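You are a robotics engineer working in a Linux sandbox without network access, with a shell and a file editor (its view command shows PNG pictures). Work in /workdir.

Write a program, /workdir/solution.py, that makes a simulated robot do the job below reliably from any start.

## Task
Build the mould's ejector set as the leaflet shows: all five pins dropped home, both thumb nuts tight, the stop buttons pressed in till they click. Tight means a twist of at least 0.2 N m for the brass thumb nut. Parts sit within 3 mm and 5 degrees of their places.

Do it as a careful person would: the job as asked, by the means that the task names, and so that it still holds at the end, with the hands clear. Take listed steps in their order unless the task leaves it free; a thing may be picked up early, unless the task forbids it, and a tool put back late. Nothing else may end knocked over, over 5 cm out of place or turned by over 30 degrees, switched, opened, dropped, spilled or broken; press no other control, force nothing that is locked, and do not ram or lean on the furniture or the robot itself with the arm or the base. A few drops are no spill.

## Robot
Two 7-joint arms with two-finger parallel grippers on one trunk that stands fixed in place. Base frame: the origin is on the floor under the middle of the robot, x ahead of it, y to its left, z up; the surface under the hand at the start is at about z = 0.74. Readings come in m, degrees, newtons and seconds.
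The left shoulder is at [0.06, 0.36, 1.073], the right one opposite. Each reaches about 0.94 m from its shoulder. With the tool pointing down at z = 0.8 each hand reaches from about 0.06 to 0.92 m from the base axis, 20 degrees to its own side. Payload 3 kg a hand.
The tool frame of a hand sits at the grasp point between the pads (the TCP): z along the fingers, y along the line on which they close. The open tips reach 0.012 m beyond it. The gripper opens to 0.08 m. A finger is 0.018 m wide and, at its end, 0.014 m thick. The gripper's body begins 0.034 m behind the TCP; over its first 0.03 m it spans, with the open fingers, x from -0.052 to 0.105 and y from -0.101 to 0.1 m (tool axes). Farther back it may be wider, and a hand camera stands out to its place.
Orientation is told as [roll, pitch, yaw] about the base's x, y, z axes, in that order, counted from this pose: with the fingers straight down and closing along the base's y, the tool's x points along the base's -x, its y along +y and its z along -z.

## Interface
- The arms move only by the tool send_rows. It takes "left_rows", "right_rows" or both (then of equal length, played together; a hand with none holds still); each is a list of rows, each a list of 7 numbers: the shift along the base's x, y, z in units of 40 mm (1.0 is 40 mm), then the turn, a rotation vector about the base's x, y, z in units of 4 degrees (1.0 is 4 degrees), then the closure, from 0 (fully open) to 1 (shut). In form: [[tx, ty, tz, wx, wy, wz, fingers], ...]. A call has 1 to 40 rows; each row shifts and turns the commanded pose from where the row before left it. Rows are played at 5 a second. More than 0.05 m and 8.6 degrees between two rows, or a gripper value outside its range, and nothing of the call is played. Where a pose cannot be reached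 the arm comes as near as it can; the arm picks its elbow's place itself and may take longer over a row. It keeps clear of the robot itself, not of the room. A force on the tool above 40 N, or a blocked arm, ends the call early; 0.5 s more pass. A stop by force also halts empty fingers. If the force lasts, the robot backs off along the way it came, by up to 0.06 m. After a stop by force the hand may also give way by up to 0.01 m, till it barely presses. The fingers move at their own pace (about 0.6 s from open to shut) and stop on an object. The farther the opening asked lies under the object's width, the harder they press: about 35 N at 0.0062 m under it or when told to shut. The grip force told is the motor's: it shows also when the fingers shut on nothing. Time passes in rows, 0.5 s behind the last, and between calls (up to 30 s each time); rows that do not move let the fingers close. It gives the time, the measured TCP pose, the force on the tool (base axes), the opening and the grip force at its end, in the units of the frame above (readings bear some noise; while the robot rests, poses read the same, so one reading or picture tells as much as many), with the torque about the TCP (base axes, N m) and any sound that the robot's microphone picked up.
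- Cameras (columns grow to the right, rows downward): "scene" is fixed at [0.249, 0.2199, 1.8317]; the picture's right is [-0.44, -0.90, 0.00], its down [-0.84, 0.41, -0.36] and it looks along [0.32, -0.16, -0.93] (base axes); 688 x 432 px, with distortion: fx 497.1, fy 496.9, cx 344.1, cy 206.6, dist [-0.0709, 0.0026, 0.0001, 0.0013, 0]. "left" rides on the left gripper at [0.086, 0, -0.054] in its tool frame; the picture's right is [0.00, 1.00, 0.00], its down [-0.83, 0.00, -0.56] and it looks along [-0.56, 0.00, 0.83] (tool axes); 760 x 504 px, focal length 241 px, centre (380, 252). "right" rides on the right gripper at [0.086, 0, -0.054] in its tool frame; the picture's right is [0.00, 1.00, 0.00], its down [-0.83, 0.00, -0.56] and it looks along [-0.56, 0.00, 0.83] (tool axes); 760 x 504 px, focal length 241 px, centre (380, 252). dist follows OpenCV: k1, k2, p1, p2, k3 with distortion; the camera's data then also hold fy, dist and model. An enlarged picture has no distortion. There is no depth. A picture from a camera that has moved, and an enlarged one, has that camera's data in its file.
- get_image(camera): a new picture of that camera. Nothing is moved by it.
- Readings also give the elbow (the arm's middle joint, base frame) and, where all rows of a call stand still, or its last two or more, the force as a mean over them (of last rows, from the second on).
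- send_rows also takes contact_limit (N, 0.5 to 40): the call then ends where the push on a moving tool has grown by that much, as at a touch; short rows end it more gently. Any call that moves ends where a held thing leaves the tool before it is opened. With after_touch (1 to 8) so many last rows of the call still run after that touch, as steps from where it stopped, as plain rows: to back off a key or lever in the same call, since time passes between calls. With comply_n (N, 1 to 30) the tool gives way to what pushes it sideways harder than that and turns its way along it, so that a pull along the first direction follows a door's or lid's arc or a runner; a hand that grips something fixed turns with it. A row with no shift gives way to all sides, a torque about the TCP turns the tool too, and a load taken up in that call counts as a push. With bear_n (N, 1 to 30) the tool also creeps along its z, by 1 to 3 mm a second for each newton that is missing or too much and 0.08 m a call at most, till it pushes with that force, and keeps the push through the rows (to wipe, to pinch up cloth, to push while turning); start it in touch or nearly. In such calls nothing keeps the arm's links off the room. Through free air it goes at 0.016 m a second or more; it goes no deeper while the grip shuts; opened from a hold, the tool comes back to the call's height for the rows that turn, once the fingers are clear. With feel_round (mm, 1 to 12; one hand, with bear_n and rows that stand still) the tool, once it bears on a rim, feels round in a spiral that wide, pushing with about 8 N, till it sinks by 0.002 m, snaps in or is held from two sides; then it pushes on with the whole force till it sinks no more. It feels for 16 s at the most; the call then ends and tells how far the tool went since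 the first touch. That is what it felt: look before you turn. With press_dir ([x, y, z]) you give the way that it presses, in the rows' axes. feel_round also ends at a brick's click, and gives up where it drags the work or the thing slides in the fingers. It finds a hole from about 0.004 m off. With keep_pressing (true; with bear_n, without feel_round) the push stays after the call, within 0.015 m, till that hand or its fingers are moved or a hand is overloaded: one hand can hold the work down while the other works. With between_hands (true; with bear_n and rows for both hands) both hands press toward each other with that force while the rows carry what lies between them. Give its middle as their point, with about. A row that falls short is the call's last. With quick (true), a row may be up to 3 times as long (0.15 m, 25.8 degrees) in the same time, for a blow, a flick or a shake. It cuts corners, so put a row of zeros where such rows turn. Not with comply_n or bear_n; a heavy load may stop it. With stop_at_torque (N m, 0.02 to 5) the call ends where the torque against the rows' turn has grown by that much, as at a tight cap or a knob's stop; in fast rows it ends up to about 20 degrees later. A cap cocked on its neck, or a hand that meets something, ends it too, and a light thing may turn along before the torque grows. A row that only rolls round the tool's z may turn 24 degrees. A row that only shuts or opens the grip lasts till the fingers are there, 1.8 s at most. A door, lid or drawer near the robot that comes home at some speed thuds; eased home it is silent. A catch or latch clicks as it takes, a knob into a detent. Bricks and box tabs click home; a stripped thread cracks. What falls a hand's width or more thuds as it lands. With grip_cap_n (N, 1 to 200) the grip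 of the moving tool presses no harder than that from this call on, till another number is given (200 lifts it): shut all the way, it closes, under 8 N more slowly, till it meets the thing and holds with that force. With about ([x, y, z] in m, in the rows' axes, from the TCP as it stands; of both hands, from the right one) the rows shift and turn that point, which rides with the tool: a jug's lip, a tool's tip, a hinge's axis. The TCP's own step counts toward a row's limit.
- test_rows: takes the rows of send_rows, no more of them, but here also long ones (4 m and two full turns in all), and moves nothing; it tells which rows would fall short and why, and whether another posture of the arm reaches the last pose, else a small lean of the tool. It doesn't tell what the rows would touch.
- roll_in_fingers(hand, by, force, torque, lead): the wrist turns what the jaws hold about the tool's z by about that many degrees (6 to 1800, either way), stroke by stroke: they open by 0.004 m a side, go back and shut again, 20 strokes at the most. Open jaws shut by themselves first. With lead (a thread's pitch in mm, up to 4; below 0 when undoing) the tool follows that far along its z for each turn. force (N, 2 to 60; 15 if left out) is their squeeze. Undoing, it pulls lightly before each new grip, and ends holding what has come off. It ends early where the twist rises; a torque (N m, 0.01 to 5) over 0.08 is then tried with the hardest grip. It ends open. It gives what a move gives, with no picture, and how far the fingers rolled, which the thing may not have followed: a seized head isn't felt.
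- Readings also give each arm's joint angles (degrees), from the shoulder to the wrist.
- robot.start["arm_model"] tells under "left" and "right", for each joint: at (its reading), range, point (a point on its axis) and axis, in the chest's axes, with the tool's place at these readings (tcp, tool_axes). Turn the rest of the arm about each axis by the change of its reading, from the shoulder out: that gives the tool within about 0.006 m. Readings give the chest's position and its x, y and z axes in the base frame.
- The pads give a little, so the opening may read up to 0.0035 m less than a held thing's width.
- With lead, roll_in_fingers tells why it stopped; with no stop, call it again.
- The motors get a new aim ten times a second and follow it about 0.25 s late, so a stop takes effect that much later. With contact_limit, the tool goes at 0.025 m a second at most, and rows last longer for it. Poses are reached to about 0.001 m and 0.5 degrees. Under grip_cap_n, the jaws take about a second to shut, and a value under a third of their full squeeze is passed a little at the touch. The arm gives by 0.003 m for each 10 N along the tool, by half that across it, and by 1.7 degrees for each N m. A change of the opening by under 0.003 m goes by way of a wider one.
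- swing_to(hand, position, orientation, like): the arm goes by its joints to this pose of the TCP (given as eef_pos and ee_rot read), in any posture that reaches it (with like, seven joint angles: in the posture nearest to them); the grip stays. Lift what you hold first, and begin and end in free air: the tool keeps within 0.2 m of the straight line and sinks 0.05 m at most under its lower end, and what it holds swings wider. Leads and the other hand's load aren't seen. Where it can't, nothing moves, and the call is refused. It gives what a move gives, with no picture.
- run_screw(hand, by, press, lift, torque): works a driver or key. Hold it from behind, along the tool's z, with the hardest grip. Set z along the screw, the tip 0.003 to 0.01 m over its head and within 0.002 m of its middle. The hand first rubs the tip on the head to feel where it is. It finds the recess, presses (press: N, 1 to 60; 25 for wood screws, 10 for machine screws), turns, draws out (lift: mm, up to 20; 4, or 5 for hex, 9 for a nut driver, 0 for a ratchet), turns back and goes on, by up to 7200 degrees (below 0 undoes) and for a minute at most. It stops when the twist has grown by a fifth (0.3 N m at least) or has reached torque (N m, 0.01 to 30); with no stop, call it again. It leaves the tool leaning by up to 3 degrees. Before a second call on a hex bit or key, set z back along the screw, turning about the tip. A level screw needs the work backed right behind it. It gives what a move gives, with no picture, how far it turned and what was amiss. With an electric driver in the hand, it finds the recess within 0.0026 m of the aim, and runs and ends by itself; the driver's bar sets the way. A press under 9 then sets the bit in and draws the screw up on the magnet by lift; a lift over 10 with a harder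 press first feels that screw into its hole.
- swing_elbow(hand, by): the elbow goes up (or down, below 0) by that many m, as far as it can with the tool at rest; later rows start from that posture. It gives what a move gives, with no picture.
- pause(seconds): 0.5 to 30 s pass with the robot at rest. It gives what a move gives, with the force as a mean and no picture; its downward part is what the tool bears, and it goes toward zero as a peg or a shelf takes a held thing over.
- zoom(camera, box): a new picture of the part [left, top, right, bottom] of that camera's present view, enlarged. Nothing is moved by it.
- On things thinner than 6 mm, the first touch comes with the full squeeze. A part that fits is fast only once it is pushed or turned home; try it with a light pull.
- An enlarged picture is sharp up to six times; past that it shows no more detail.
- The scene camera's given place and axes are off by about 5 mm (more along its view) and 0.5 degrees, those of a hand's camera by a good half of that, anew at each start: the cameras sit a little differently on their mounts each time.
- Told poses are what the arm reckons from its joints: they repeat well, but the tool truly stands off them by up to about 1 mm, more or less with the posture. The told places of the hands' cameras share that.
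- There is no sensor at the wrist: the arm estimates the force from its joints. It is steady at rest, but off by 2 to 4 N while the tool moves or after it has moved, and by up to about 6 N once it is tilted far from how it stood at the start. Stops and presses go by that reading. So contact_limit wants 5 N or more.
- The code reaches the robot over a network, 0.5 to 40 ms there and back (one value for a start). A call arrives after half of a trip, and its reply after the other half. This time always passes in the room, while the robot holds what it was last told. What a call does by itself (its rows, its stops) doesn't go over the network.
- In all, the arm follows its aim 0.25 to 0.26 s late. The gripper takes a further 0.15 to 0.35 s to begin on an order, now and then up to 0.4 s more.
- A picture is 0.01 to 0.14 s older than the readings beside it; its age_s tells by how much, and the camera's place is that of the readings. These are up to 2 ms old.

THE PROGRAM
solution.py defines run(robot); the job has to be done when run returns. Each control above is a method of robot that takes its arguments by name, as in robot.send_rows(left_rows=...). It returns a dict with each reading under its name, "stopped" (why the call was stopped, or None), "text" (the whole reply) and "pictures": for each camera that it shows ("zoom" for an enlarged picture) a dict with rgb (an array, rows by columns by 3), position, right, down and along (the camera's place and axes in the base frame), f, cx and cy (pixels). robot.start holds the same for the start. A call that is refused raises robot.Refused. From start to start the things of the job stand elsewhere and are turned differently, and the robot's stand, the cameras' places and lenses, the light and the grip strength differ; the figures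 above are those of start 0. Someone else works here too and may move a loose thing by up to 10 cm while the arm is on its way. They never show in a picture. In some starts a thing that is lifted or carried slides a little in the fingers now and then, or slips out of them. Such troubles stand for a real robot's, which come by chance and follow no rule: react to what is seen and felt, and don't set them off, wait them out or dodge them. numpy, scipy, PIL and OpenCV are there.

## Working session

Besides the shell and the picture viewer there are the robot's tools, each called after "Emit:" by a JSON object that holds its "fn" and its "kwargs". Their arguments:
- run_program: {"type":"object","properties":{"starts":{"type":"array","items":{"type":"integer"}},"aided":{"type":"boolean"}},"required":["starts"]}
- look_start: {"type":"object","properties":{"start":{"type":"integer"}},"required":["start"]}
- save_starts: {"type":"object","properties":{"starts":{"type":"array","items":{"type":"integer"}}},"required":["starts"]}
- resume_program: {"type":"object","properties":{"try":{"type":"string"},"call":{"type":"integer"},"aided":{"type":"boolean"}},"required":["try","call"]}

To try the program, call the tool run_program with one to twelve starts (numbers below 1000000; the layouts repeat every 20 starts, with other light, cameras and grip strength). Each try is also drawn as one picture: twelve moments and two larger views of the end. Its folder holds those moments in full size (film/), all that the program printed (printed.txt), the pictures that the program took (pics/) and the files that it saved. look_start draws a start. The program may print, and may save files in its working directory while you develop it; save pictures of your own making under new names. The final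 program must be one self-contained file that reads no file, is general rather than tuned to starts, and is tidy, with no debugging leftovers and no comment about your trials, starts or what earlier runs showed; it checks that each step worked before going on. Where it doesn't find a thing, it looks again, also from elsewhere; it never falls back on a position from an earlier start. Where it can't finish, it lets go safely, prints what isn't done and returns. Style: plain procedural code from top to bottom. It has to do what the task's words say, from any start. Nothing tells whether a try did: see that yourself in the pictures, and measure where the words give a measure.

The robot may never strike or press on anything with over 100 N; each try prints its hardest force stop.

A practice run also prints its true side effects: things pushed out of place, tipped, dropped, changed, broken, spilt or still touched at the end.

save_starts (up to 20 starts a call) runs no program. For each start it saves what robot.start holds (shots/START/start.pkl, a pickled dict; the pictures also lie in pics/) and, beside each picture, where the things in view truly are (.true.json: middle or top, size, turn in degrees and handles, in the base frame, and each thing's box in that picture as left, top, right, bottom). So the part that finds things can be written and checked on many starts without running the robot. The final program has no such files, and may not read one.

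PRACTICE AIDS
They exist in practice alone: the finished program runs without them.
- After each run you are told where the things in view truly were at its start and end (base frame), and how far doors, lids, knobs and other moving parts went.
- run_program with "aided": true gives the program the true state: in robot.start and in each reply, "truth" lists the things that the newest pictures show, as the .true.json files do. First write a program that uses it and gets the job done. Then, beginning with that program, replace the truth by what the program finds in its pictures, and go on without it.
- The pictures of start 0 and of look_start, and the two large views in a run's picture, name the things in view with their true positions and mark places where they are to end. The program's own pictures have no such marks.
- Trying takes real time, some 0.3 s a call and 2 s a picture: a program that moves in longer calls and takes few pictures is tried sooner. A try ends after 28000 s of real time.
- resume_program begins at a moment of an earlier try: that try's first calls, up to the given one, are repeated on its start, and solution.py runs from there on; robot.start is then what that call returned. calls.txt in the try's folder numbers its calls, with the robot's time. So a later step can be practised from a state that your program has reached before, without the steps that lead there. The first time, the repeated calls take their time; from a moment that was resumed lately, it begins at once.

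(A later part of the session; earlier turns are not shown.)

```bash
cd /workdir; sed -n 330,620p src/c_see.py
```

```text
    radius = np.linalg.norm(offsets, axis=2)
    for _ in range(4):
        patch = sample(grey, project(view, point + offsets))
        dark, bright = np.median(patch[radius < 2.5]), np.median(patch[(radius > 7) & (radius < 9)])
        weight = np.clip((0.7 * bright + 0.3 * dark - patch) / (0.4 * (bright - dark) + 1e-6), 0, 1) * (radius < 7.5)
        if dark > 0.6 * bright or weight.sum() < 500:
            return None
        point = point + (weight[..., None] * offsets).sum((0, 1)) / weight.sum()
    return project(view, point) if weight[radius > 6.8].sum() < 10 else None


def slopes(rgb, blur):
    """A picture's gradients across and down for each colour, and the brightness to measure them by."""
    rgb = cv2.GaussianBlur(rgb, (0, 0), blur)
    level = (cv2.GaussianBlur(rgb.max(2), (0, 0), 2 * blur) + 25) / (1.25 * np.hypot(blur, 1.0))
    return cv2.Sobel(rgb, cv2.CV_32F, 1, 0, ksize=1), cv2.Sobel(rgb, cv2.CV_32F, 0, 1, ksize=1), level


def steepness(gradients, pixels, normals):
    step = sample(gradients[0], pixels) * normals[..., :1] + sample(gradients[1], pixels) * normals[..., 1:]
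    return np.linalg.norm(step, axis=-1)


def fit(view, kind, pose, spans, about=None):
    """Moves a thing's pose till its edges lie on the picture's; returns it and the share of edges met.

    spans says how far it may shift and turn (x, y, z, yaw, pitch, roll) in the frame `about`, a level
    one at its middle unless given. Edges behind the hand or another thing are left out.
    """
    about = frame(*middle_of(kind, pose)) if about is None else about
    spans = np.array(spans, float)
    points, ways = edges(kind, pose, view["at"])
    shown = unhidden(view["at"], apply(pose, points), obstacles(but=[(kind, pose)]))
    if shown.sum() < 12:
        return pose, 0.0
    points, ways, free = points[shown], ways[shown], view["free"]
    local = apply(inverse(about) @ pose, points)
    way = project(view, apply(pose, points + 0.1 * ways)) - project(view, apply(pose, points))
    normals = way[:, ::-1] * (1, -1) / (np.linalg.norm(way, axis=1, keepdims=True) + 1e-9)
    per_mm = view["f"] / np.maximum((apply(pose, points) - view["at"]) @ view["axes"][2], 20)

    def pixels_at(shifts):
        turns = Rotation.from_euler("xyz", shifts[:, :2:-1], degrees=True).as_matrix()
        return project(view, apply(about, local @ turns.transpose(0, 2, 1) + shifts[:, None, :3]))

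    lever = np.r_[1, 1, 1, [np.radians(np.linalg.norm(local, axis=1).max())] * 3]
    shift, reach = np.zeros(6), np.where(spans * lever > 1.5, spans, 0)
    while (reach * lever).max() > 1.0:
        step = max((reach * lever).max() / 8, 0.5)
        axes = [s + np.linspace(-r, r, 2 * int(np.ceil(r * k / step)) + 1) for s, r, k in zip(shift, reach, lever)]
        shifts = np.stack(np.meshgrid(*axes), -1).reshape(-1, 6)
        gradients, scores = slopes(view["rgb"], max(0.45 * step * np.median(per_mm), 0.8)), []
        for some in np.array_split(shifts, len(shifts) // 1000 + 1):
            pixels = pixels_at(some)
            strength = steepness(gradients, pixels, normals) / (sample(gradients[2], pixels) + 1e-6)
            scores.append(np.where(sample(free, pixels) > 0.99, strength / (strength + 0.2), 0.25).mean(1))
        shift = shifts[np.concatenate(scores).argmax()]
        reach = np.minimum(reach, 1.5 * step / lever) * (step > 0.6)

    gradients, movable, share = slopes(view["rgb"], 0.9), spans > 0, 0.0
    grain = np.median(np.linalg.norm(gradients[0], axis=2) / gradients[2])
    for reach in (1.2, 0.7, 0.5):
        pixels = pixels_at(shift[None])[0]
        offsets = np.maximum(reach * per_mm, 2.0)[:, None] * np.linspace(-1, 1, 41)
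        strength = steepness(gradients, pixels[:, None] + offsets[..., None] * normals[:, None], normals[:, None])
        strength /= sample(gradients[2], pixels[:, None]) + 1e-6
        best = strength.argmax(1)
        peak = strength.max(1)
        tops = np.maximum(strength - 0.8 * peak[:, None], 0) * (abs(np.arange(41) - best[:, None]) < 8) + 1e-12
        targets = pixels + ((tops * offsets).sum(1) / tops.sum(1))[:, None] * normals
        visible = sample(free, pixels[None])[0] > 0.99
        met = visible & (best > 0) & (best < 40) & (peak > max(0.1, 3.5 * grain))
        if met.sum() < 12:
            return pose, 0.0

        def misses(values):
            shift[movable] = values
            return ((pixels_at(shift[None])[0] - targets) * normals).sum(1) / per_mm

        weights = met * peak / (peak + 0.15)
        solved = least_squares(lambda v: np.r_[weights * misses(v), 0.15 * v / spans[movable]], shift[movable],
                               loss="cauchy", f_scale=0.15)
        if (abs(solved.x) > 1.5 * spans[movable] + 1).any():
            return pose, 0.0
        close = met & (abs(misses(solved.x)) < np.maximum(0.45, 0.8 / per_mm))
        share = close.sum() / max(visible.sum(), 0.3 * len(shown))
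    return about @ frame(*shift) @ inverse(about) @ pose, share


def likeness(view, kind, pose):
    """How clearly a picture shows the edges of a thing in this pose: their mean over a neutral mark, and their length."""
    points, ways = edges(kind, pose, view["at"])
    pixels = project(view, apply(pose, points))[None]
    along = project(view, apply(pose, points + ways)) - pixels[0]
    length = np.linalg.norm(along, axis=1) + 1e-9
    gradients = slopes(view["rgb"], max(0.3 * view["f"] / np.linalg.norm(pose[:3, 3] - view["at"]), 0.5))
    across, lengthwise = (steepness(gradients, pixels, way / length[:, None])[0] for way in (along[:, ::-1] * (1, -1), along))
    clarity = np.maximum(across - lengthwise, 0) / (across + 0.05 * sample(gradients[2], pixels)[0] + 1e-9)
    shown = unhidden(view["at"], apply(pose, points), obstacles(but=[(kind, other) for other in loose(kind)]))
    return np.average((clarity - 0.35) * shown * in_sight(view, apply(pose, points)), weights=length), length.sum()


def patches(view, kind):
    """The convex outlines, in pixels, of the patches of a kind's colour."""
    mask = (coloured(view["rgb"], kind) * view["free"]).astype(np.uint8)
    mask = cv2.morphologyEx(mask, cv2.MORPH_OPEN, np.ones((3, 3), np.uint8))
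    gap = 2 * int(view["f"] / 200) + 3
    mask = cv2.morphologyEx(mask, cv2.MORPH_CLOSE, np.ones((gap, gap), np.uint8))
    outlines = cv2.findContours(mask, cv2.RETR_EXTERNAL, cv2.CHAIN_APPROX_SIMPLE)[0]
    return [cv2.convexHull(outline)[:, 0] + 0.5 for outline in outlines if cv2.contourArea(outline) > 60]


def fit_outline(view, kind, pose, outline, movable):
    """Moves a painted part's pose till it fills an outline; returns it and the mean misfit."""
    ways, body = compass(48), corners(*bounds(kind))
    if kind == "spring":
        body = np.array([(r * x, r * y, z) for r, z in ((8.5, 0), (10, 2), (10, 28), (8.5, 30)) for x, y in ways.T])
    about, shift = frame(*middle_of(kind, pose)), np.zeros(6)
    per_mm = view["f"] / max((about[:3, 3] - view["at"]) @ view["axes"][2], 20)
    inner = cv2.erode(view["free"], np.ones((9, 9)), borderValue=0)
    shown = sample(inner, outline[(outline @ ways).argmax(0)][None])[0] > 0.99
    outermost = apply(pose, body)[(project(view, apply(pose, body)) @ ways).argmax(0)]
    shown &= unhidden(view["at"], outermost, obstacles(but=[(kind, other) for other in loose(kind)]))
    if shown.sum() < 18:
        return pose, np.inf

    def moved(values):
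        shift[movable] = values
        return about @ frame(*shift) @ inverse(about) @ pose

    def misses(values):
        reach = (project(view, apply(moved(values), body)) @ ways).max(0) - (outline @ ways).max(0)
        return np.r_[reach[shown] / per_mm, 0.01 * values]

    solved = least_squares(misses, np.zeros(len(movable)), loss="soft_l1", f_scale=0.4, max_nfev=30)
    return moved(solved.x), abs(solved.fun[:shown.sum()]).mean()


def refine(view, kind, pose, reach):
    """A loose part's exact pose in a close view, or None if it is not within reach of where it was."""
    turns = kind not in ROUND or not upright(pose)
    level = abs(pose[2, :3]).max() > 0.999
    if kind == "spring" or (kind in PAINTED and not level):
        middle = project(view, middle_of(kind, pose))
        outlines = sorted(patches(view, kind), key=lambda outline: distance(outline.mean(0), middle))
        if not outlines:
            return None
        seen, misfit = fit_outline(view, kind, pose, outlines[0], [0, 1, 3][:2 + turns])
        return seen if misfit < 0.8 and distance(seen[:, 3], pose[:, 3]) < 2 * reach else None
    seen, share = fit(view, kind, pose, (reach, reach, 0, turns * 0.6 * reach, 0, 0))
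    if kind in HEADED:
        return seen if share > 0.6 or likeness(view, kind, seen)[0] > 0.2 else None
    return seen if share > (0.6 if kind == "rail" else 0.45) else None


# ---------------------------------------------------------------- finding a part that has strayed

def grounds():
    """The heights of the flat tops on which a part could have landed."""
    tops = [pose[2, 3] + SIZE[kind][2] for kind, pose in bodies() if SIZE[kind][1] > 50 and kind != "leaflet" and upright(pose)]
    return sorted({TABLE, *np.round(tops)})


def study(view, kind, outline, blocks):
    """The pose of the painted part that fills an outline: at rest on something flat, or else leaning."""
    middle, (a, b), angle = cv2.minAreaRect(outline.astype(np.float32))
    way = np.array([np.cos(np.radians(angle + 90 * (a < b))), np.sin(np.radians(angle + 90 * (a < b)))])
    options = [(None, np.inf)]
    for ground, (rest, (_, _, height)) in itertools.product(grounds(), RESTS[kind].items()):
        point, ahead = (toward(view, middle + k * way, ground + height) for k in (0, 1))
        if abs(ground_at(point, blocks) - ground) < 2:
            turns = kind not in ROUND or rest != "upright"
            pose = resting(kind, rest, *point[:2], ground, turns * np.degrees(np.arctan2(*(ahead - point)[1::-1])))
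            options.append(fit_outline(view, kind, pose, outline, [0, 1, 3][:2 + turns]))
    pose, misfit = min(options, key=lambda option: option[1])
    if pose is not None and kind != "spring" and (misfit > 0.8 or refine(view, kind, pose, 3) is None):
        pose, misfit = fit_outline(view, kind, pose, outline, [0, 1, 2, 3, 4, 5])
    return pose if misfit < 1 and middle_of(kind, pose)[2] > TABLE else None


def hunt(view, kind, rest, ground, step=1.2, sight=(0, 0, 1)):
    """The poses, best first, at which a view shows edges like those of a part in this rest on this ground.

    sight points from the part toward the camera.
    """
    sight, plane = np.divide(sight, sight[2]), min(2 * RESTS[kind][rest][2], 8 if kind in ROUND else np.inf)
    rgb, free, grid = overhead(view, ground + plane, step)
    across, down, level = slopes(rgb, 1.0)
    steep = np.array([np.linalg.norm(down * cos - across * sin, axis=2) / level for cos, sin in compass(24).T[:12].tolist()])
    steep = np.maximum(steep - np.roll(steep, 6, 0), 0)
    border = int(max(SIZE[kind]) * (1 + np.linalg.norm(sight[:2])) / step)
    steep = np.pad(steep / (steep + 0.15) * free, ((0, 0), (border, border), (border, border))).astype(np.float32)
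    best, turn = np.zeros(free.shape, np.float32), np.zeros(free.shape)
    for yaw in range(0, 180, 2) if kind not in ROUND else range(0, 360, 6 if rest in ("lying", "leaning") else 360):
        pose = resting(kind, rest, 0, 0, -plane, yaw)
        points, ways = edges(kind, pose, 1e4 * sight)
        points, ways = (some - some[:, 2:] * sight for some in (apply(pose, points), ways @ pose[:3, :3].T))
        places = np.round(points / step).astype(int) + border
        lines = np.round(np.degrees(np.arctan2(ways[:, 1], ways[:, 0])) / 15).astype(int) % 12
        weights = np.linalg.norm(ways, axis=1) / np.linalg.norm(ways, axis=1).sum()
        score = sum(weight * steep[k, y:y + free.shape[0], x:x + free.shape[1]]
                    for k, weight, (x, y, _) in zip(lines, weights.tolist(), places))
        turn[score > best] = yaw
        best = np.maximum(best, score)
    found = sorted(peaks(best, 0.3, 11), key=lambda top: -best[tuple(top)])
    return [resting(kind, rest, *grid[i, j], ground, turn[i, j]) for i, j in found[:6]]


def lumps(view, kind, ground):
    """Points over a ground that have edges all round them at a nut's or button's radius, as (score, point)."""
    rgb, free, grid = overhead(view, ground + 8, 1.0)
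    across, down, level = slopes(rgb, 1.0)
    radius, sides = SIZE[kind][0] // 2, []
    for cos, sin in compass(16).T.tolist():
        outward = across * cos + down * sin
        steep = np.linalg.norm(np.maximum(outward, 0) if kind == "button" else outward, axis=2) / level * free
        steep = np.max([np.roll(steep, (-round(r * sin), -round(r * cos)), (0, 1))
                        for r in range(radius * 7 // 8, radius + 4)], axis=0)
        sides.append(steep / (steep + 0.3))
    score = cv2.GaussianBlur(np.sort(sides, axis=0)[:8].mean(0), (0, 0), 1.0)
    return [(score[i, j], np.array([*grid[i, j], ground + 8])) for i, j in peaks(score, 0.4, 15)]


def identify(hand, kind, point):
    """The pose of the nut or button at one of those points, from an enlarged picture; None if there is none."""
    view, options = look(hand, point + corners([-22] * 3, [22] * 3)), []
    guesses = [hunt(view, kind, rest, point[2] - 8, 0.6, view["at"] - point) for rest in RESTS[kind] if rest != "tipping"]
    for poses in guesses + [homes(kind)]:
        for pose in [pose for pose in poses if distance(middle_of(kind, pose), point) < 20][:2]:
            pose = fit(view, kind, pose, (1.5, 1.5, 0, 6 * (abs(pose[2, 2]) < 0.99), 0, 0))[0]
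            options.append((*likeness(view, kind, pose), pose))
    clarity, _, pose = max(options, key=lambda option: option[0] * option[1], default=(0, 0, None))
    return pose if clarity > 0.2 and has_colour(view, kind, pose) else None


def has_colour(view, kind, pose):
    """Whether the top of a thing in this pose has the colour of its kind."""
    rim = apply(pose, edges(kind, pose, middle_of(kind, pose) + (0, 0, 1e4))[0])
    return coloured(sample(view["rgb"], project(view, [0.7 * rim + 0.3 * rim.mean(0)])), kind).mean() > 0.55


def examine(view, kind):
    """The exact poses of the parts of a kind that lie loose in a close view, however and on whatever."""
    blocks = obstacles(but=[(kind, pose) for pose in loose(kind)])
    if kind in PAINTED:
        view = dict(view, free=view["free"].copy())
        for name, place in world["built"]:
            if name == kind:
                cover(view["free"], view, around(kind, seat(place)))
        options = [study(view, kind, outline, blocks) for outline in patches(view, kind)]
    else:
        rough = homes(kind)
        for ground, rest in itertools.product(grounds(), RESTS[kind]) if kind == "rail" else []:
            rough += [pose for pose in hunt(view, kind, rest, ground) if (rest != "on_end" or ground == TABLE)
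                      and abs(ground_at(middle_of(kind, pose), blocks) - ground) < 2]
        fits = [fit(view, kind, pose, (3, 3, 0, 0 if kind in ROUND else 2, 0, 0)) for pose in rough if has_colour(view, kind, pose)]
        options = [pose for pose, share in sorted(fits, key=lambda option: -option[1]) if share > (0.5 if kind in ROUND else 0.8)]
    if kind in HEADED:
        spots = sorted((spot for ground in grounds() for spot in lumps(view, kind, ground)), key=lambda spot: -spot[0])
        spots = [point for _, point in spots if abs(ground_at(point, blocks) + 8 - point[2]) < 2
                 and unhidden(view["at"], point + (0, 0, 5), blocks).all() and has_colour(view, kind, about_middle(kind, *point))]
        options += [identify(view["hand"], kind, point) for point in spots[:4]]
    found = []
    for pose in options:
        if pose is None or (pose[:2, 3] < TABLE_LOW).any() or (pose[:2, 3] > TABLE_HIGH).any():
            continue
        if unhidden(view["at"], middle_of(kind, pose) + (0, 0, 5), blocks).all():
            found.append(pose)
            blocks = np.r_[blocks, columns(kind, frame(0, 0, 20) @ pose)]
    return found


def confirm(view, kind, pose, reach):
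    """A loose part's exact pose. If it is not there as thought, notes what the view shows instead."""
    seen = refine(view, kind, pose, reach)
    forget(kind, pose)
    for found in examine(view, kind) if seen is None else [seen]:
        remember(kind, found)
        twin = min(twins(kind, found), key=lambda twin: abs(twin - pose)[:3, :3].sum())
        if seen is None and abs(around(kind, twin) - around(kind, pose)).max() < 2 * reach:
            seen = twin
    if seen is None:
        world["lost_at"] = middle_of(kind, pose)
        raise Mishap("the %s is not where it was" % kind)
    return seen
```

```bash
cd /workdir; sed -n 1,360p src/d_work.py
```

```text
# ---------------------------------------------------------------- getting to know the table

def survey():
    """Looks the table over from above with both hands, from further places while something is missing."""
    views = []
    stations = [("left", 520, 120), ("left", 560, 420), ("right", 440, -100), ("right", 560, -420),
                ("right", 650, -200), ("right", 380, -380), ("left", 670, 380), ("left", 380, 300), ("left", 600, 100)]
    for number, (hand, x, y) in enumerate(stations):
        if number >= 4 and all(len(loose(kind)) >= wanted(kind) for kind in FREE_STANDING):
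            break
        pose = np.array([0, 0, 0, 0, 20, 0], float)
        pose[:3] = (x, y, TABLE + (480 if number < 4 else 420)) - apply(tool_of(pose), CAMERA_AT)
        head_for(hand, pose)
        views.append(look(hand))
        if number == 3:
            world["things"]["leaflet"] = [find_leaflet(views)[0]]
        for kinds in (FIXTURES, MOVABLE):
            for view in views if number == 3 else views[-1:] if number > 3 else []:
                notice(view, kinds)
    if not loose("core"):
        raise Trouble("the core plate is not to be seen")


def over(hand, point, z, yaw=None, turns=(0, 25, -25, 50, -50, 80, -80, 115, -115, 150, -150)):
    """A pose with the tool straight down over a point and the camera seeing it, as near to a yaw as there is room."""
    yaw = pose_now(hand)[3] if yaw is None else yaw
    inward = np.array([60, 360 * SIDE[hand]]) - point[:2]
    blocks, best, least = obstacles(), None, np.inf
    for back, turn in itertools.product((0, 25, -25, 50, -50, 90, -90), turns):
        tool = tool_of([*(point[:2] + back * inward / np.linalg.norm(inward)), z, yaw + turn, 0, 0])
        cost = abs(turn) / 10 + abs(back) / 4
        if cost < least:
            cost += pose_cost(hand, tool, hand_points(80), blocks) + 20 * (not unhidden(apply(tool, CAMERA_AT), point, blocks).all())
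        if cost < least:
            best, least = pose_of(hand, tool), cost
    return best


def look_down(hand, point, z, yaw=None, half=170):
    """A view from over a point of all within some distance of it, or None if the hand cannot get there."""
    spot = over(hand, point, z, yaw)
    if spot is None or not head_for(hand, spot):
        return None
    return look(hand, apply(frame(*point[:2], TABLE + 30, spot[3]), corners((-0.85 * half, -1.1 * half, 0), (0.75 * half, 1.1 * half, 0))))


def hand_for(point):
    """The hand at work, unless the point is well on the other one's side."""
    return world["busy"] if SIDE[world["busy"]] * point[1] > -120 else HANDS[int(point[1] < 0)]


def calibrate(hand):
    """Works out how a hand's camera truly sits, from the core plate's holes seen from several sides."""
    holes = np.array([(x, y, CORE_TOP - TABLE) for x, y in PIN_HOLES + [(0, 0)]], float)
    sightings, used = [], 0
    for turn, rise, ahead, aside in ((0, 200, 0, 90), (-85, 100, 50, -60), (10, 95, -20, -70), (95, 150, 30, 70),
                                     (40, 150, 0, 0), (-50, 170, 20, 50), (80, 120, 0, -50)):
        core = world["things"]["core"][0]
        yaw = middle_yaw(hand, core[:3, 3]) + turn * SIDE[hand]
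        pose = over(hand, apply(frame(*core[:2, 3], CORE_TOP + 60, yaw), (ahead, aside, 0)), CORE_TOP + rise, yaw, (0, 15, -15, 30, -30))
        if used >= 4 or pose is None or not head_for(hand, pose):
            continue
        view = look(hand, around("core", core, -25))
        found = find_core(view) or find_core(look(hand))
        if not found:
            continue
        if distance(found[0][:, 3], core[:, 3]) > 20:
            sightings, used = [], 0
        core = world["things"]["core"][0] = turned_like(found[0], core)
        seen = [(view, hole, hole_pixel(view, apply(core, hole))) for hole in holes]
        seen = [sighting for sighting in seen if sighting[2] is not None]
        sightings += seen
        used += len(seen) >= 4
    if used < 3:
        raise Trouble("the %s camera could not see the core plate's holes" % hand)

    def misses(values):
        found = [0.015 * values[:3], 0.2 * values[3:6]]
        for view, hole, pixel in sightings:
            point = apply(frame(values[6], values[7], TABLE, values[8]), hole)
            seen = project(camera_view(view["raw"], view["tool"], values[:6]), point)
            found.append((seen - pixel) * np.linalg.norm(point - view["at"]) / view["f"])
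        return np.concatenate(found)

    solved = least_squares(misses, np.r_[np.zeros(6), core[:2, 3], heading(core)], loss="soft_l1", f_scale=0.2)
    world["correction"][hand] = solved.x[:6]
    world["things"]["core"] = [frame(*solved.x[6:8], TABLE, solved.x[8])]
    return solved


def search(kind, others=FREE_STANDING):
    """Looks for a missing part: round where it was last known, then all over the table."""
    last, known = world["lost_at"], len(loose(kind))
    grid = sorted(itertools.product((330, 540, 750), range(-540, 541, 180)), key=lambda place: distance(place, last))
    for number, (x, y) in enumerate([last[:2], last[:2], *grid]):
        hand = hand_for((x, y))
        world["closure"][hand] = 0.0
        view = look_down(hand, np.array([x, y, CORE_TOP + 70]), TABLE + 280, middle_yaw(hand, (x, y)) + (-70, 70)[number % 2], 230)
        if view:
            notice(view, others)
            for pose in examine(view, kind) if kind in HANDLING else []:
                remember(kind, pose)
        if len(loose(kind)) > known:
            return


# ---------------------------------------------------------------- planning how to take a part

def tip_depth(pitch):
    """How far the fingertips reach under the grasp point."""
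    return 12 * np.cos(np.radians(pitch)) + 9 * abs(np.sin(np.radians(pitch)))


def grasps(kind, rest):
    """Ways to hold a part in one of its rests: its handling, the tool's pose in its frame, and a cost."""
    handling, found = HANDLING[kind], []
    if rest == "upright":
        pitches = (0,) if kind in PINS else (0, 12, -12, 24, -24) + (36, 48) * (kind in ROUND)
        shifts = {"green": (0, 8, -8, 16, -16), "rail": (0, 10, -10)}.get(kind, (0,))
        for pitch, shift in itertools.product(pitches, shifts):
            tool = tool_of([shift, 0, handling["height"] - 12 + tip_depth(pitch), 90 * (kind == "red"), pitch, 0])
            cost = {"nut": 0.4, "button": 4}.get(kind, 0) * abs(pitch) + 0.6 * abs(shift)
            found.append(dict(handling, tool=tool, cost=cost, least=handling["width"] - 4))
        return found
    flat = inverse(resting(kind, rest, 0, 0, 0, 0))
    for along, height, yaw, pitch, width, drop in FALLEN.get((kind, rest), []):
        tool = flat @ tool_of([along, 0, height + tip_depth(pitch), yaw, pitch, 0])
        found.append(dict(handling, tool=tool, cost=0, width=width, least=width - 4, wide=width + 18, loose=width + 12,
                          drop=drop, slack=min(handling["slack"], (handling["entry"] - (drop or 0)) / 2)))
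    return found


def rough_grasps(kind, rest):
    """Ways to get any hold at all of a round part that is hemmed in, so as to bring it into the open."""
    flat, width = inverse(resting(kind, rest, 0, 0, 0, 0)), np.hypot(*SIZE[kind][1:]) if rest != "upright" else SIZE[kind][0]
    height = 3.5 if rest != "upright" else HANDLING[kind]["height"] - 12
    return [dict(HANDLING[kind], tool=flat @ tool_of([*apply(frame(0, 0, 0, yaw), (shift + pitch / 7, 0, height + tip_depth(pitch))), yaw, pitch, 0]),
                 cost=2 * abs(shift) + abs(wrap(yaw, 90)) / 2, width=width, least=4, wide=width + 7, loose=width + 7, drop=None)
            for shift, yaw, pitch in itertools.product((0, -6, 6), range(0, 360, 15), range(-24, 57, 8))]


def ranked(hand, poses, tool, opening, blocks):
    """Those poses of a part at which the hand can hold it by a grasp, cheapest first, as (cost, pose)."""
    yaw, options = pose_now(hand)[3], []
    for pose in poses:
        cost = pose_cost(hand, pose @ tool, hand_points(opening), blocks)
        if cost < np.inf:
            options.append((cost + abs(pose_of(hand, pose @ tool)[3] - yaw) / 40, pose))
    return sorted(options, key=lambda option: option[0])


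def first_in_reach(hand, poses, tool, opening, blocks):
    """The cheapest of those poses that the robot, too, says it can reach."""
    for _, pose in ranked(hand, poses, tool, opening, blocks)[:8]:
        if in_reach(hand, pose @ tool):
            return pose
        world["failed"].append((hand, pose @ tool))
    raise Mishap("the %s hand cannot reach there" % hand)


def ways_to_take(poses, holds, blocks):
    """The grasps by which either hand can take a part, cheapest first. poses are the part's twins."""
    found = []
    for hand, grasp in itertools.product(HANDS, holds):
        for cost, pose in ranked(hand, poses, grasp["tool"], grasp["wide"], blocks)[:1]:
            cost += grasp["cost"] + 2 * (hand != world["busy"]) + max(-SIDE[hand] * pose[1, 3], 0) / 40
            found.append(dict(grasp, cost=cost, hand=hand, yaw=pose_of(hand, pose @ grasp["tool"])[3]))
    return sorted(found, key=lambda way: way["cost"])


def plan(takings, goals, seated, blocks):
    """The cheapest way to bring a part by one of those grasps to one of some goals; None if there is none."""
    best = {"cost": np.inf}
    for way in takings:
        if way["cost"] < best["cost"] and not (seated and way["drop"] is None):
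            lifted = [frame(0, 0, way["drop"] if seated else 0) @ goal for goal in goals]
            for cost, _ in ranked(way["hand"], lifted, way["tool"], way["loose"], blocks)[:1]:
                if way["cost"] + cost < best["cost"]:
                    best = dict(way, cost=way["cost"] + cost, goals=None if seated else goals)
    return best if best["cost"] < np.inf else None


def open_ground(kind, pose, blocks):
    """A few places on the table that have much room round them and are not far from a part."""
    grid = np.array(list(itertools.product(range(420, 751, 15), range(-450, 451, 15), [TABLE + 1])))
    room = np.min([beyond(grid, block) for block in blocks[1:]], axis=0) - SIZE[kind][0] / 2
    score = np.minimum(room, 120) - np.linalg.norm(grid - pose[:3, 3], axis=1) / 12
    places = []
    for k in np.argsort(-score):
        if room[k] > 10 and all(distance(grid[k], other) > 100 for other in places):
            places.append(grid[k, :2])
    return places[:6 if kind in ROUND else 3]


def stands(kind, rest, pose, blocks):
    """Poses in the open for a part to be set down in; a round one that is to lie must be easy to take again."""
    places = list(itertools.product(open_ground(kind, pose, blocks), range(0, 360, 20)))
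    after = "lying" if rest == "tipping" else rest
    if kind in ROUND and after in ("lying", "leaning"):
        again = grasps(kind, after)[0]
        places = [(point, yaw) for point, yaw in places
                  if all(any(ranked(hand, [resting(kind, after, *point, TABLE, yaw + off)], again["tool"], again["wide"], blocks)
                             for hand in HANDS) for off in (-15, 15))]
    found = [resting(kind, rest, *point, TABLE, yaw) for point, yaw in places]
    return found + [stand @ frame(0, 0, 0, 180) for stand in found if rest != "upright"]


def way_for(kind, pose, goal=None, but=()):
    """A plan to build a part in; failing that, to stand it up or out in the open; else None."""
    blocks, now = obstacles([(kind, pose), *but]), rest_of(kind, pose)
    poses, holds = twins(kind, pose), grasps(kind, now)
    choices = [] if goal is None else [(poses, holds, None)]
    if kind not in PINS:
        choices += [(poses, holds, rest) for rest in dict.fromkeys(("upright", "on_end", "tipping", now))
                    if rest in RESTS[kind] and (rest, now) != ("tipping", "upright")]
    if kind in ROUND and kind not in PINS:
        choices.append(([pose], rough_grasps(kind, now), now))
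    for detours, (poses, holds, rest) in enumerate(choices):
        takings = ways_to_take(poses, holds, blocks)
        if takings:
            goals = twins(kind, goal) if rest is None else stands(kind, rest, pose, blocks)
            way = plan(takings, goals, rest is None, blocks)
            if way:
                return dict(way, kind=kind, pose=pose, detours=detours)
    return None


def shut_in(rail, steps):
    """Whether a loose rail could no longer be taken once these steps are done."""
    blocks = obstacles(movables(), [(kind, seat(place)) for kind, place in steps])
    return not any(ranked(hand, twins("rail", rail), grasp["tool"], grasp["wide"], blocks)
                   for hand in HANDS for grasp in grasps("rail", rest_of("rail", rail)))


def way_to_make_room(kind, pose, goal):
    """A plan to move away a loose part that hems this one in, or None."""
    for name, other in movables():
        if 15 < distance(other[:, 3], pose[:, 3]) < 250 and way_for(kind, pose, goal, but=[(name, other)]):
            way = way_for(name, other)
            if way:
                return way
    return None


def pushes(kind, pose):
    """Ways to slide a thing straight along the table with the fingertips, a fixture only a little."""
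    own, blocks = columns(kind, pose)[0], obstacles()
    ahead = blocks[(blocks[:, 6] == TABLE) | (beyond(blocks[:, [0, 1, 7]], own) > 0)]
    body, found = apply(pose, box_points(*bounds(kind), 15)), []
    least = np.minimum(gaps(body, ahead) - 2, 3)
    low, high = np.minimum(body.min(0) - 8, (400, -560, 0)), np.maximum(body.max(0) + 8, (850, 560, 0))
    tips = TABLE + {"core": 56, "rack": 23}.get(kind, max(own[6] - TABLE - 40, 4))
    for side in range(4):
        line, deep, broad = frame(0, 0, 0, own[2] + 90 * side)[:3, 0], own[3 + side % 2], own[4 - side % 2]
        room = next((far for far in range(5, 230, 10) if (gaps(body + far * line, ahead) < least).any()
                     or (body + far * line < low).any() or (body + far * line > high).any()), 230)
        for hand, turn, pitch in itertools.product(HANDS, range(0, 360, 90), (0, -24, 24, 45, 55)):
            opening = 0 if turn % 180 else round(np.clip(2 * broad - 34, 0, 70))
            tool, points = tool_of([0, 0, tips + tip_depth(pitch), own[2] + 90 * side + turn, pitch, 0]), hand_points(opening)
            front = max(point @ line for point in apply(tool, points) if point[2] < own[6])
            tool = frame(*((*own[:2], 0) - (deep + front + 5) * line)) @ tool
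            cost = pose_cost(hand, tool, points, blocks) if front < 30 else np.inf
            for far in range(20, min(room, 50 if kind in FIXTURES else 230), 25):
                if cost < np.inf:
                    cost = max(cost, pose_cost(hand, frame(*(far + 5) * line) @ tool, points, ahead)) + 1
                    found.append(dict(cost=cost, kind=kind, pose=pose, hand=hand, tool=tool, opening=opening, line=line, far=far))
    best = {(tuple(push["line"]), push["far"]): push for push in sorted(found, key=lambda push: -push["cost"])}
    return [push for push in best.values() if push["cost"] < np.inf]


def spacing(pose):
    return sum(min(distance(pose[:, 3], other[:, 3]), 250) for name in FIXTURES for other in loose(name))


def push_to_make_room(kind, pose, goal):
    """The best push, of a part or of a fixture that hems it in, after which it can be taken or at least has more room."""
    things = [(name, other) for name in FIXTURES for other in loose(name)
              if name not in world["pushed"] and distance(other[:, 3], pose[:, 3]) < 280]
    if kind not in ROUND and around(kind, pose)[:, 2].min() < TABLE + 3:
        things.append((kind, pose))
    options, before = [], spacing(pose)
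    for name, other in things:
        for push in pushes(name, other):
            after = frame(*push["far"] * push["line"]) @ other
            part = after if name == kind else pose
            move(name, other, after)
            gain = spacing(part) - before
            way = way_for(kind, part, goal)
            move(name, after, other)
            if way or gain > 12:
                left = 1000 - 5 * gain if way is None else way["cost"] + 40 * way["detours"]
                options.append((push["cost"] + left + 30 * (name in FIXTURES), push))
    if not options:
        raise Trouble("there is no room to take the %s" % kind)
    return min(options, key=lambda option: option[0])[1]


# ---------------------------------------------------------------- taking a part

def inspect(kind, pose, way):
    """Looks down on a part and what stands round it; returns its exact pose."""
    point = np.r_[middle_of(kind, pose)[:2], summit(kind, pose)]
    hand = way["hand"] if way else hand_for(point)
    world["closure"][hand] = 1 - HANDLING[kind]["wide"] / 80
    view = look_down(hand, point, max(TABLE + 215, point[2] + 110), way["yaw"] if way else None)
    if view is None:
        world["failed"].append((hand, tool_now(hand)))
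        forget(kind, pose)
        world["lost_at"] = point
        raise Mishap("the %s hand found no place to look at the %s from" % (hand, kind))
    slot = slot_under(kind, pose)
    notice(view)
    if slot:
        rack = refine(view, "rack", world["things"]["rack"][0], 6)
        if rack is not None:
            world["things"]["rack"] = [rack]
        pose = in_slot(kind, slot)
    return confirm(view, kind, pose, 8 if not slot else 4 if kind in PINS else 2)


def centred(grip, kind):
    """A part's pose in the tool's frame once the pads have pushed it to the middle and squared it."""
    across = grip[1, :3]
    across = across * ((1, 1, 0) if kind in ROUND and abs(across[2]) < 0.7 else abs(across) == abs(across).max())
    square = np.eye(4)
    square[:3, :3] = Rotation.from_rotvec(np.cross(grip[:3, :3] @ across, (0, 1, 0))).as_matrix()
    middle = middle_of(kind, grip)
    return frame(middle[0], 0, middle[2]) @ square @ frame(*-middle) @ grip


def take(way):
    """Grips a part as planned and lifts it."""
    hand, kind, pose = way["hand"], way["kind"], way["pose"]
    blocks, top = obstacles(but=[(kind, pose)]), summit(kind, pose)
    pose = first_in_reach(hand, twins(kind, pose), way["tool"], way["wide"], blocks)
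    world["closure"][hand] = 1 - way["wide"] / 80
    travel(hand, raised(pose_of(hand, pose @ way["tool"]), top + 30))
    view = look(hand, around(kind, pose, 10))
    if unhidden(view["at"], [*middle_of(kind, pose)[:2], top], blocks).all():
        pose = confirm(view, kind, way["pose"], 3) @ inverse(way["pose"]) @ pose
    target = pose_of(hand, pose @ way["tool"])
    glide(hand, raised(target, top + 18))
    settle(hand, raised(target, top + 18), within=0.6)
    touched = not glide(hand, target, step=5, contact_limit=8)
    if pose_now(hand)[2] < target[2] + 2.5:
        if touched:
            glide(hand, raised(pose_now(hand), pose_now(hand)[2] + 1))
        set_opening(hand, 0)
    if not way["least"] < opening_now(hand) < way["width"] + 2:
        world["failed"].append((hand, tool_of(target)))
        set_opening(hand, way["wide"])
        glide(hand, raised(pose_now(hand), top + 40))
        raise Mishap("the fingers did not get hold of the %s" % kind)
    forget(kind, way["pose"])
    world["held"] = dict(way, pose=pose, grip=centred(inverse(tool_now(hand)) @ pose, kind))
    glide(hand, raised(pose_now(hand), pose_now(hand)[2] + (48 if kind in PINS else 25)), step=12)


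def shove(push):
    """Slides a thing along the table as planned."""
```

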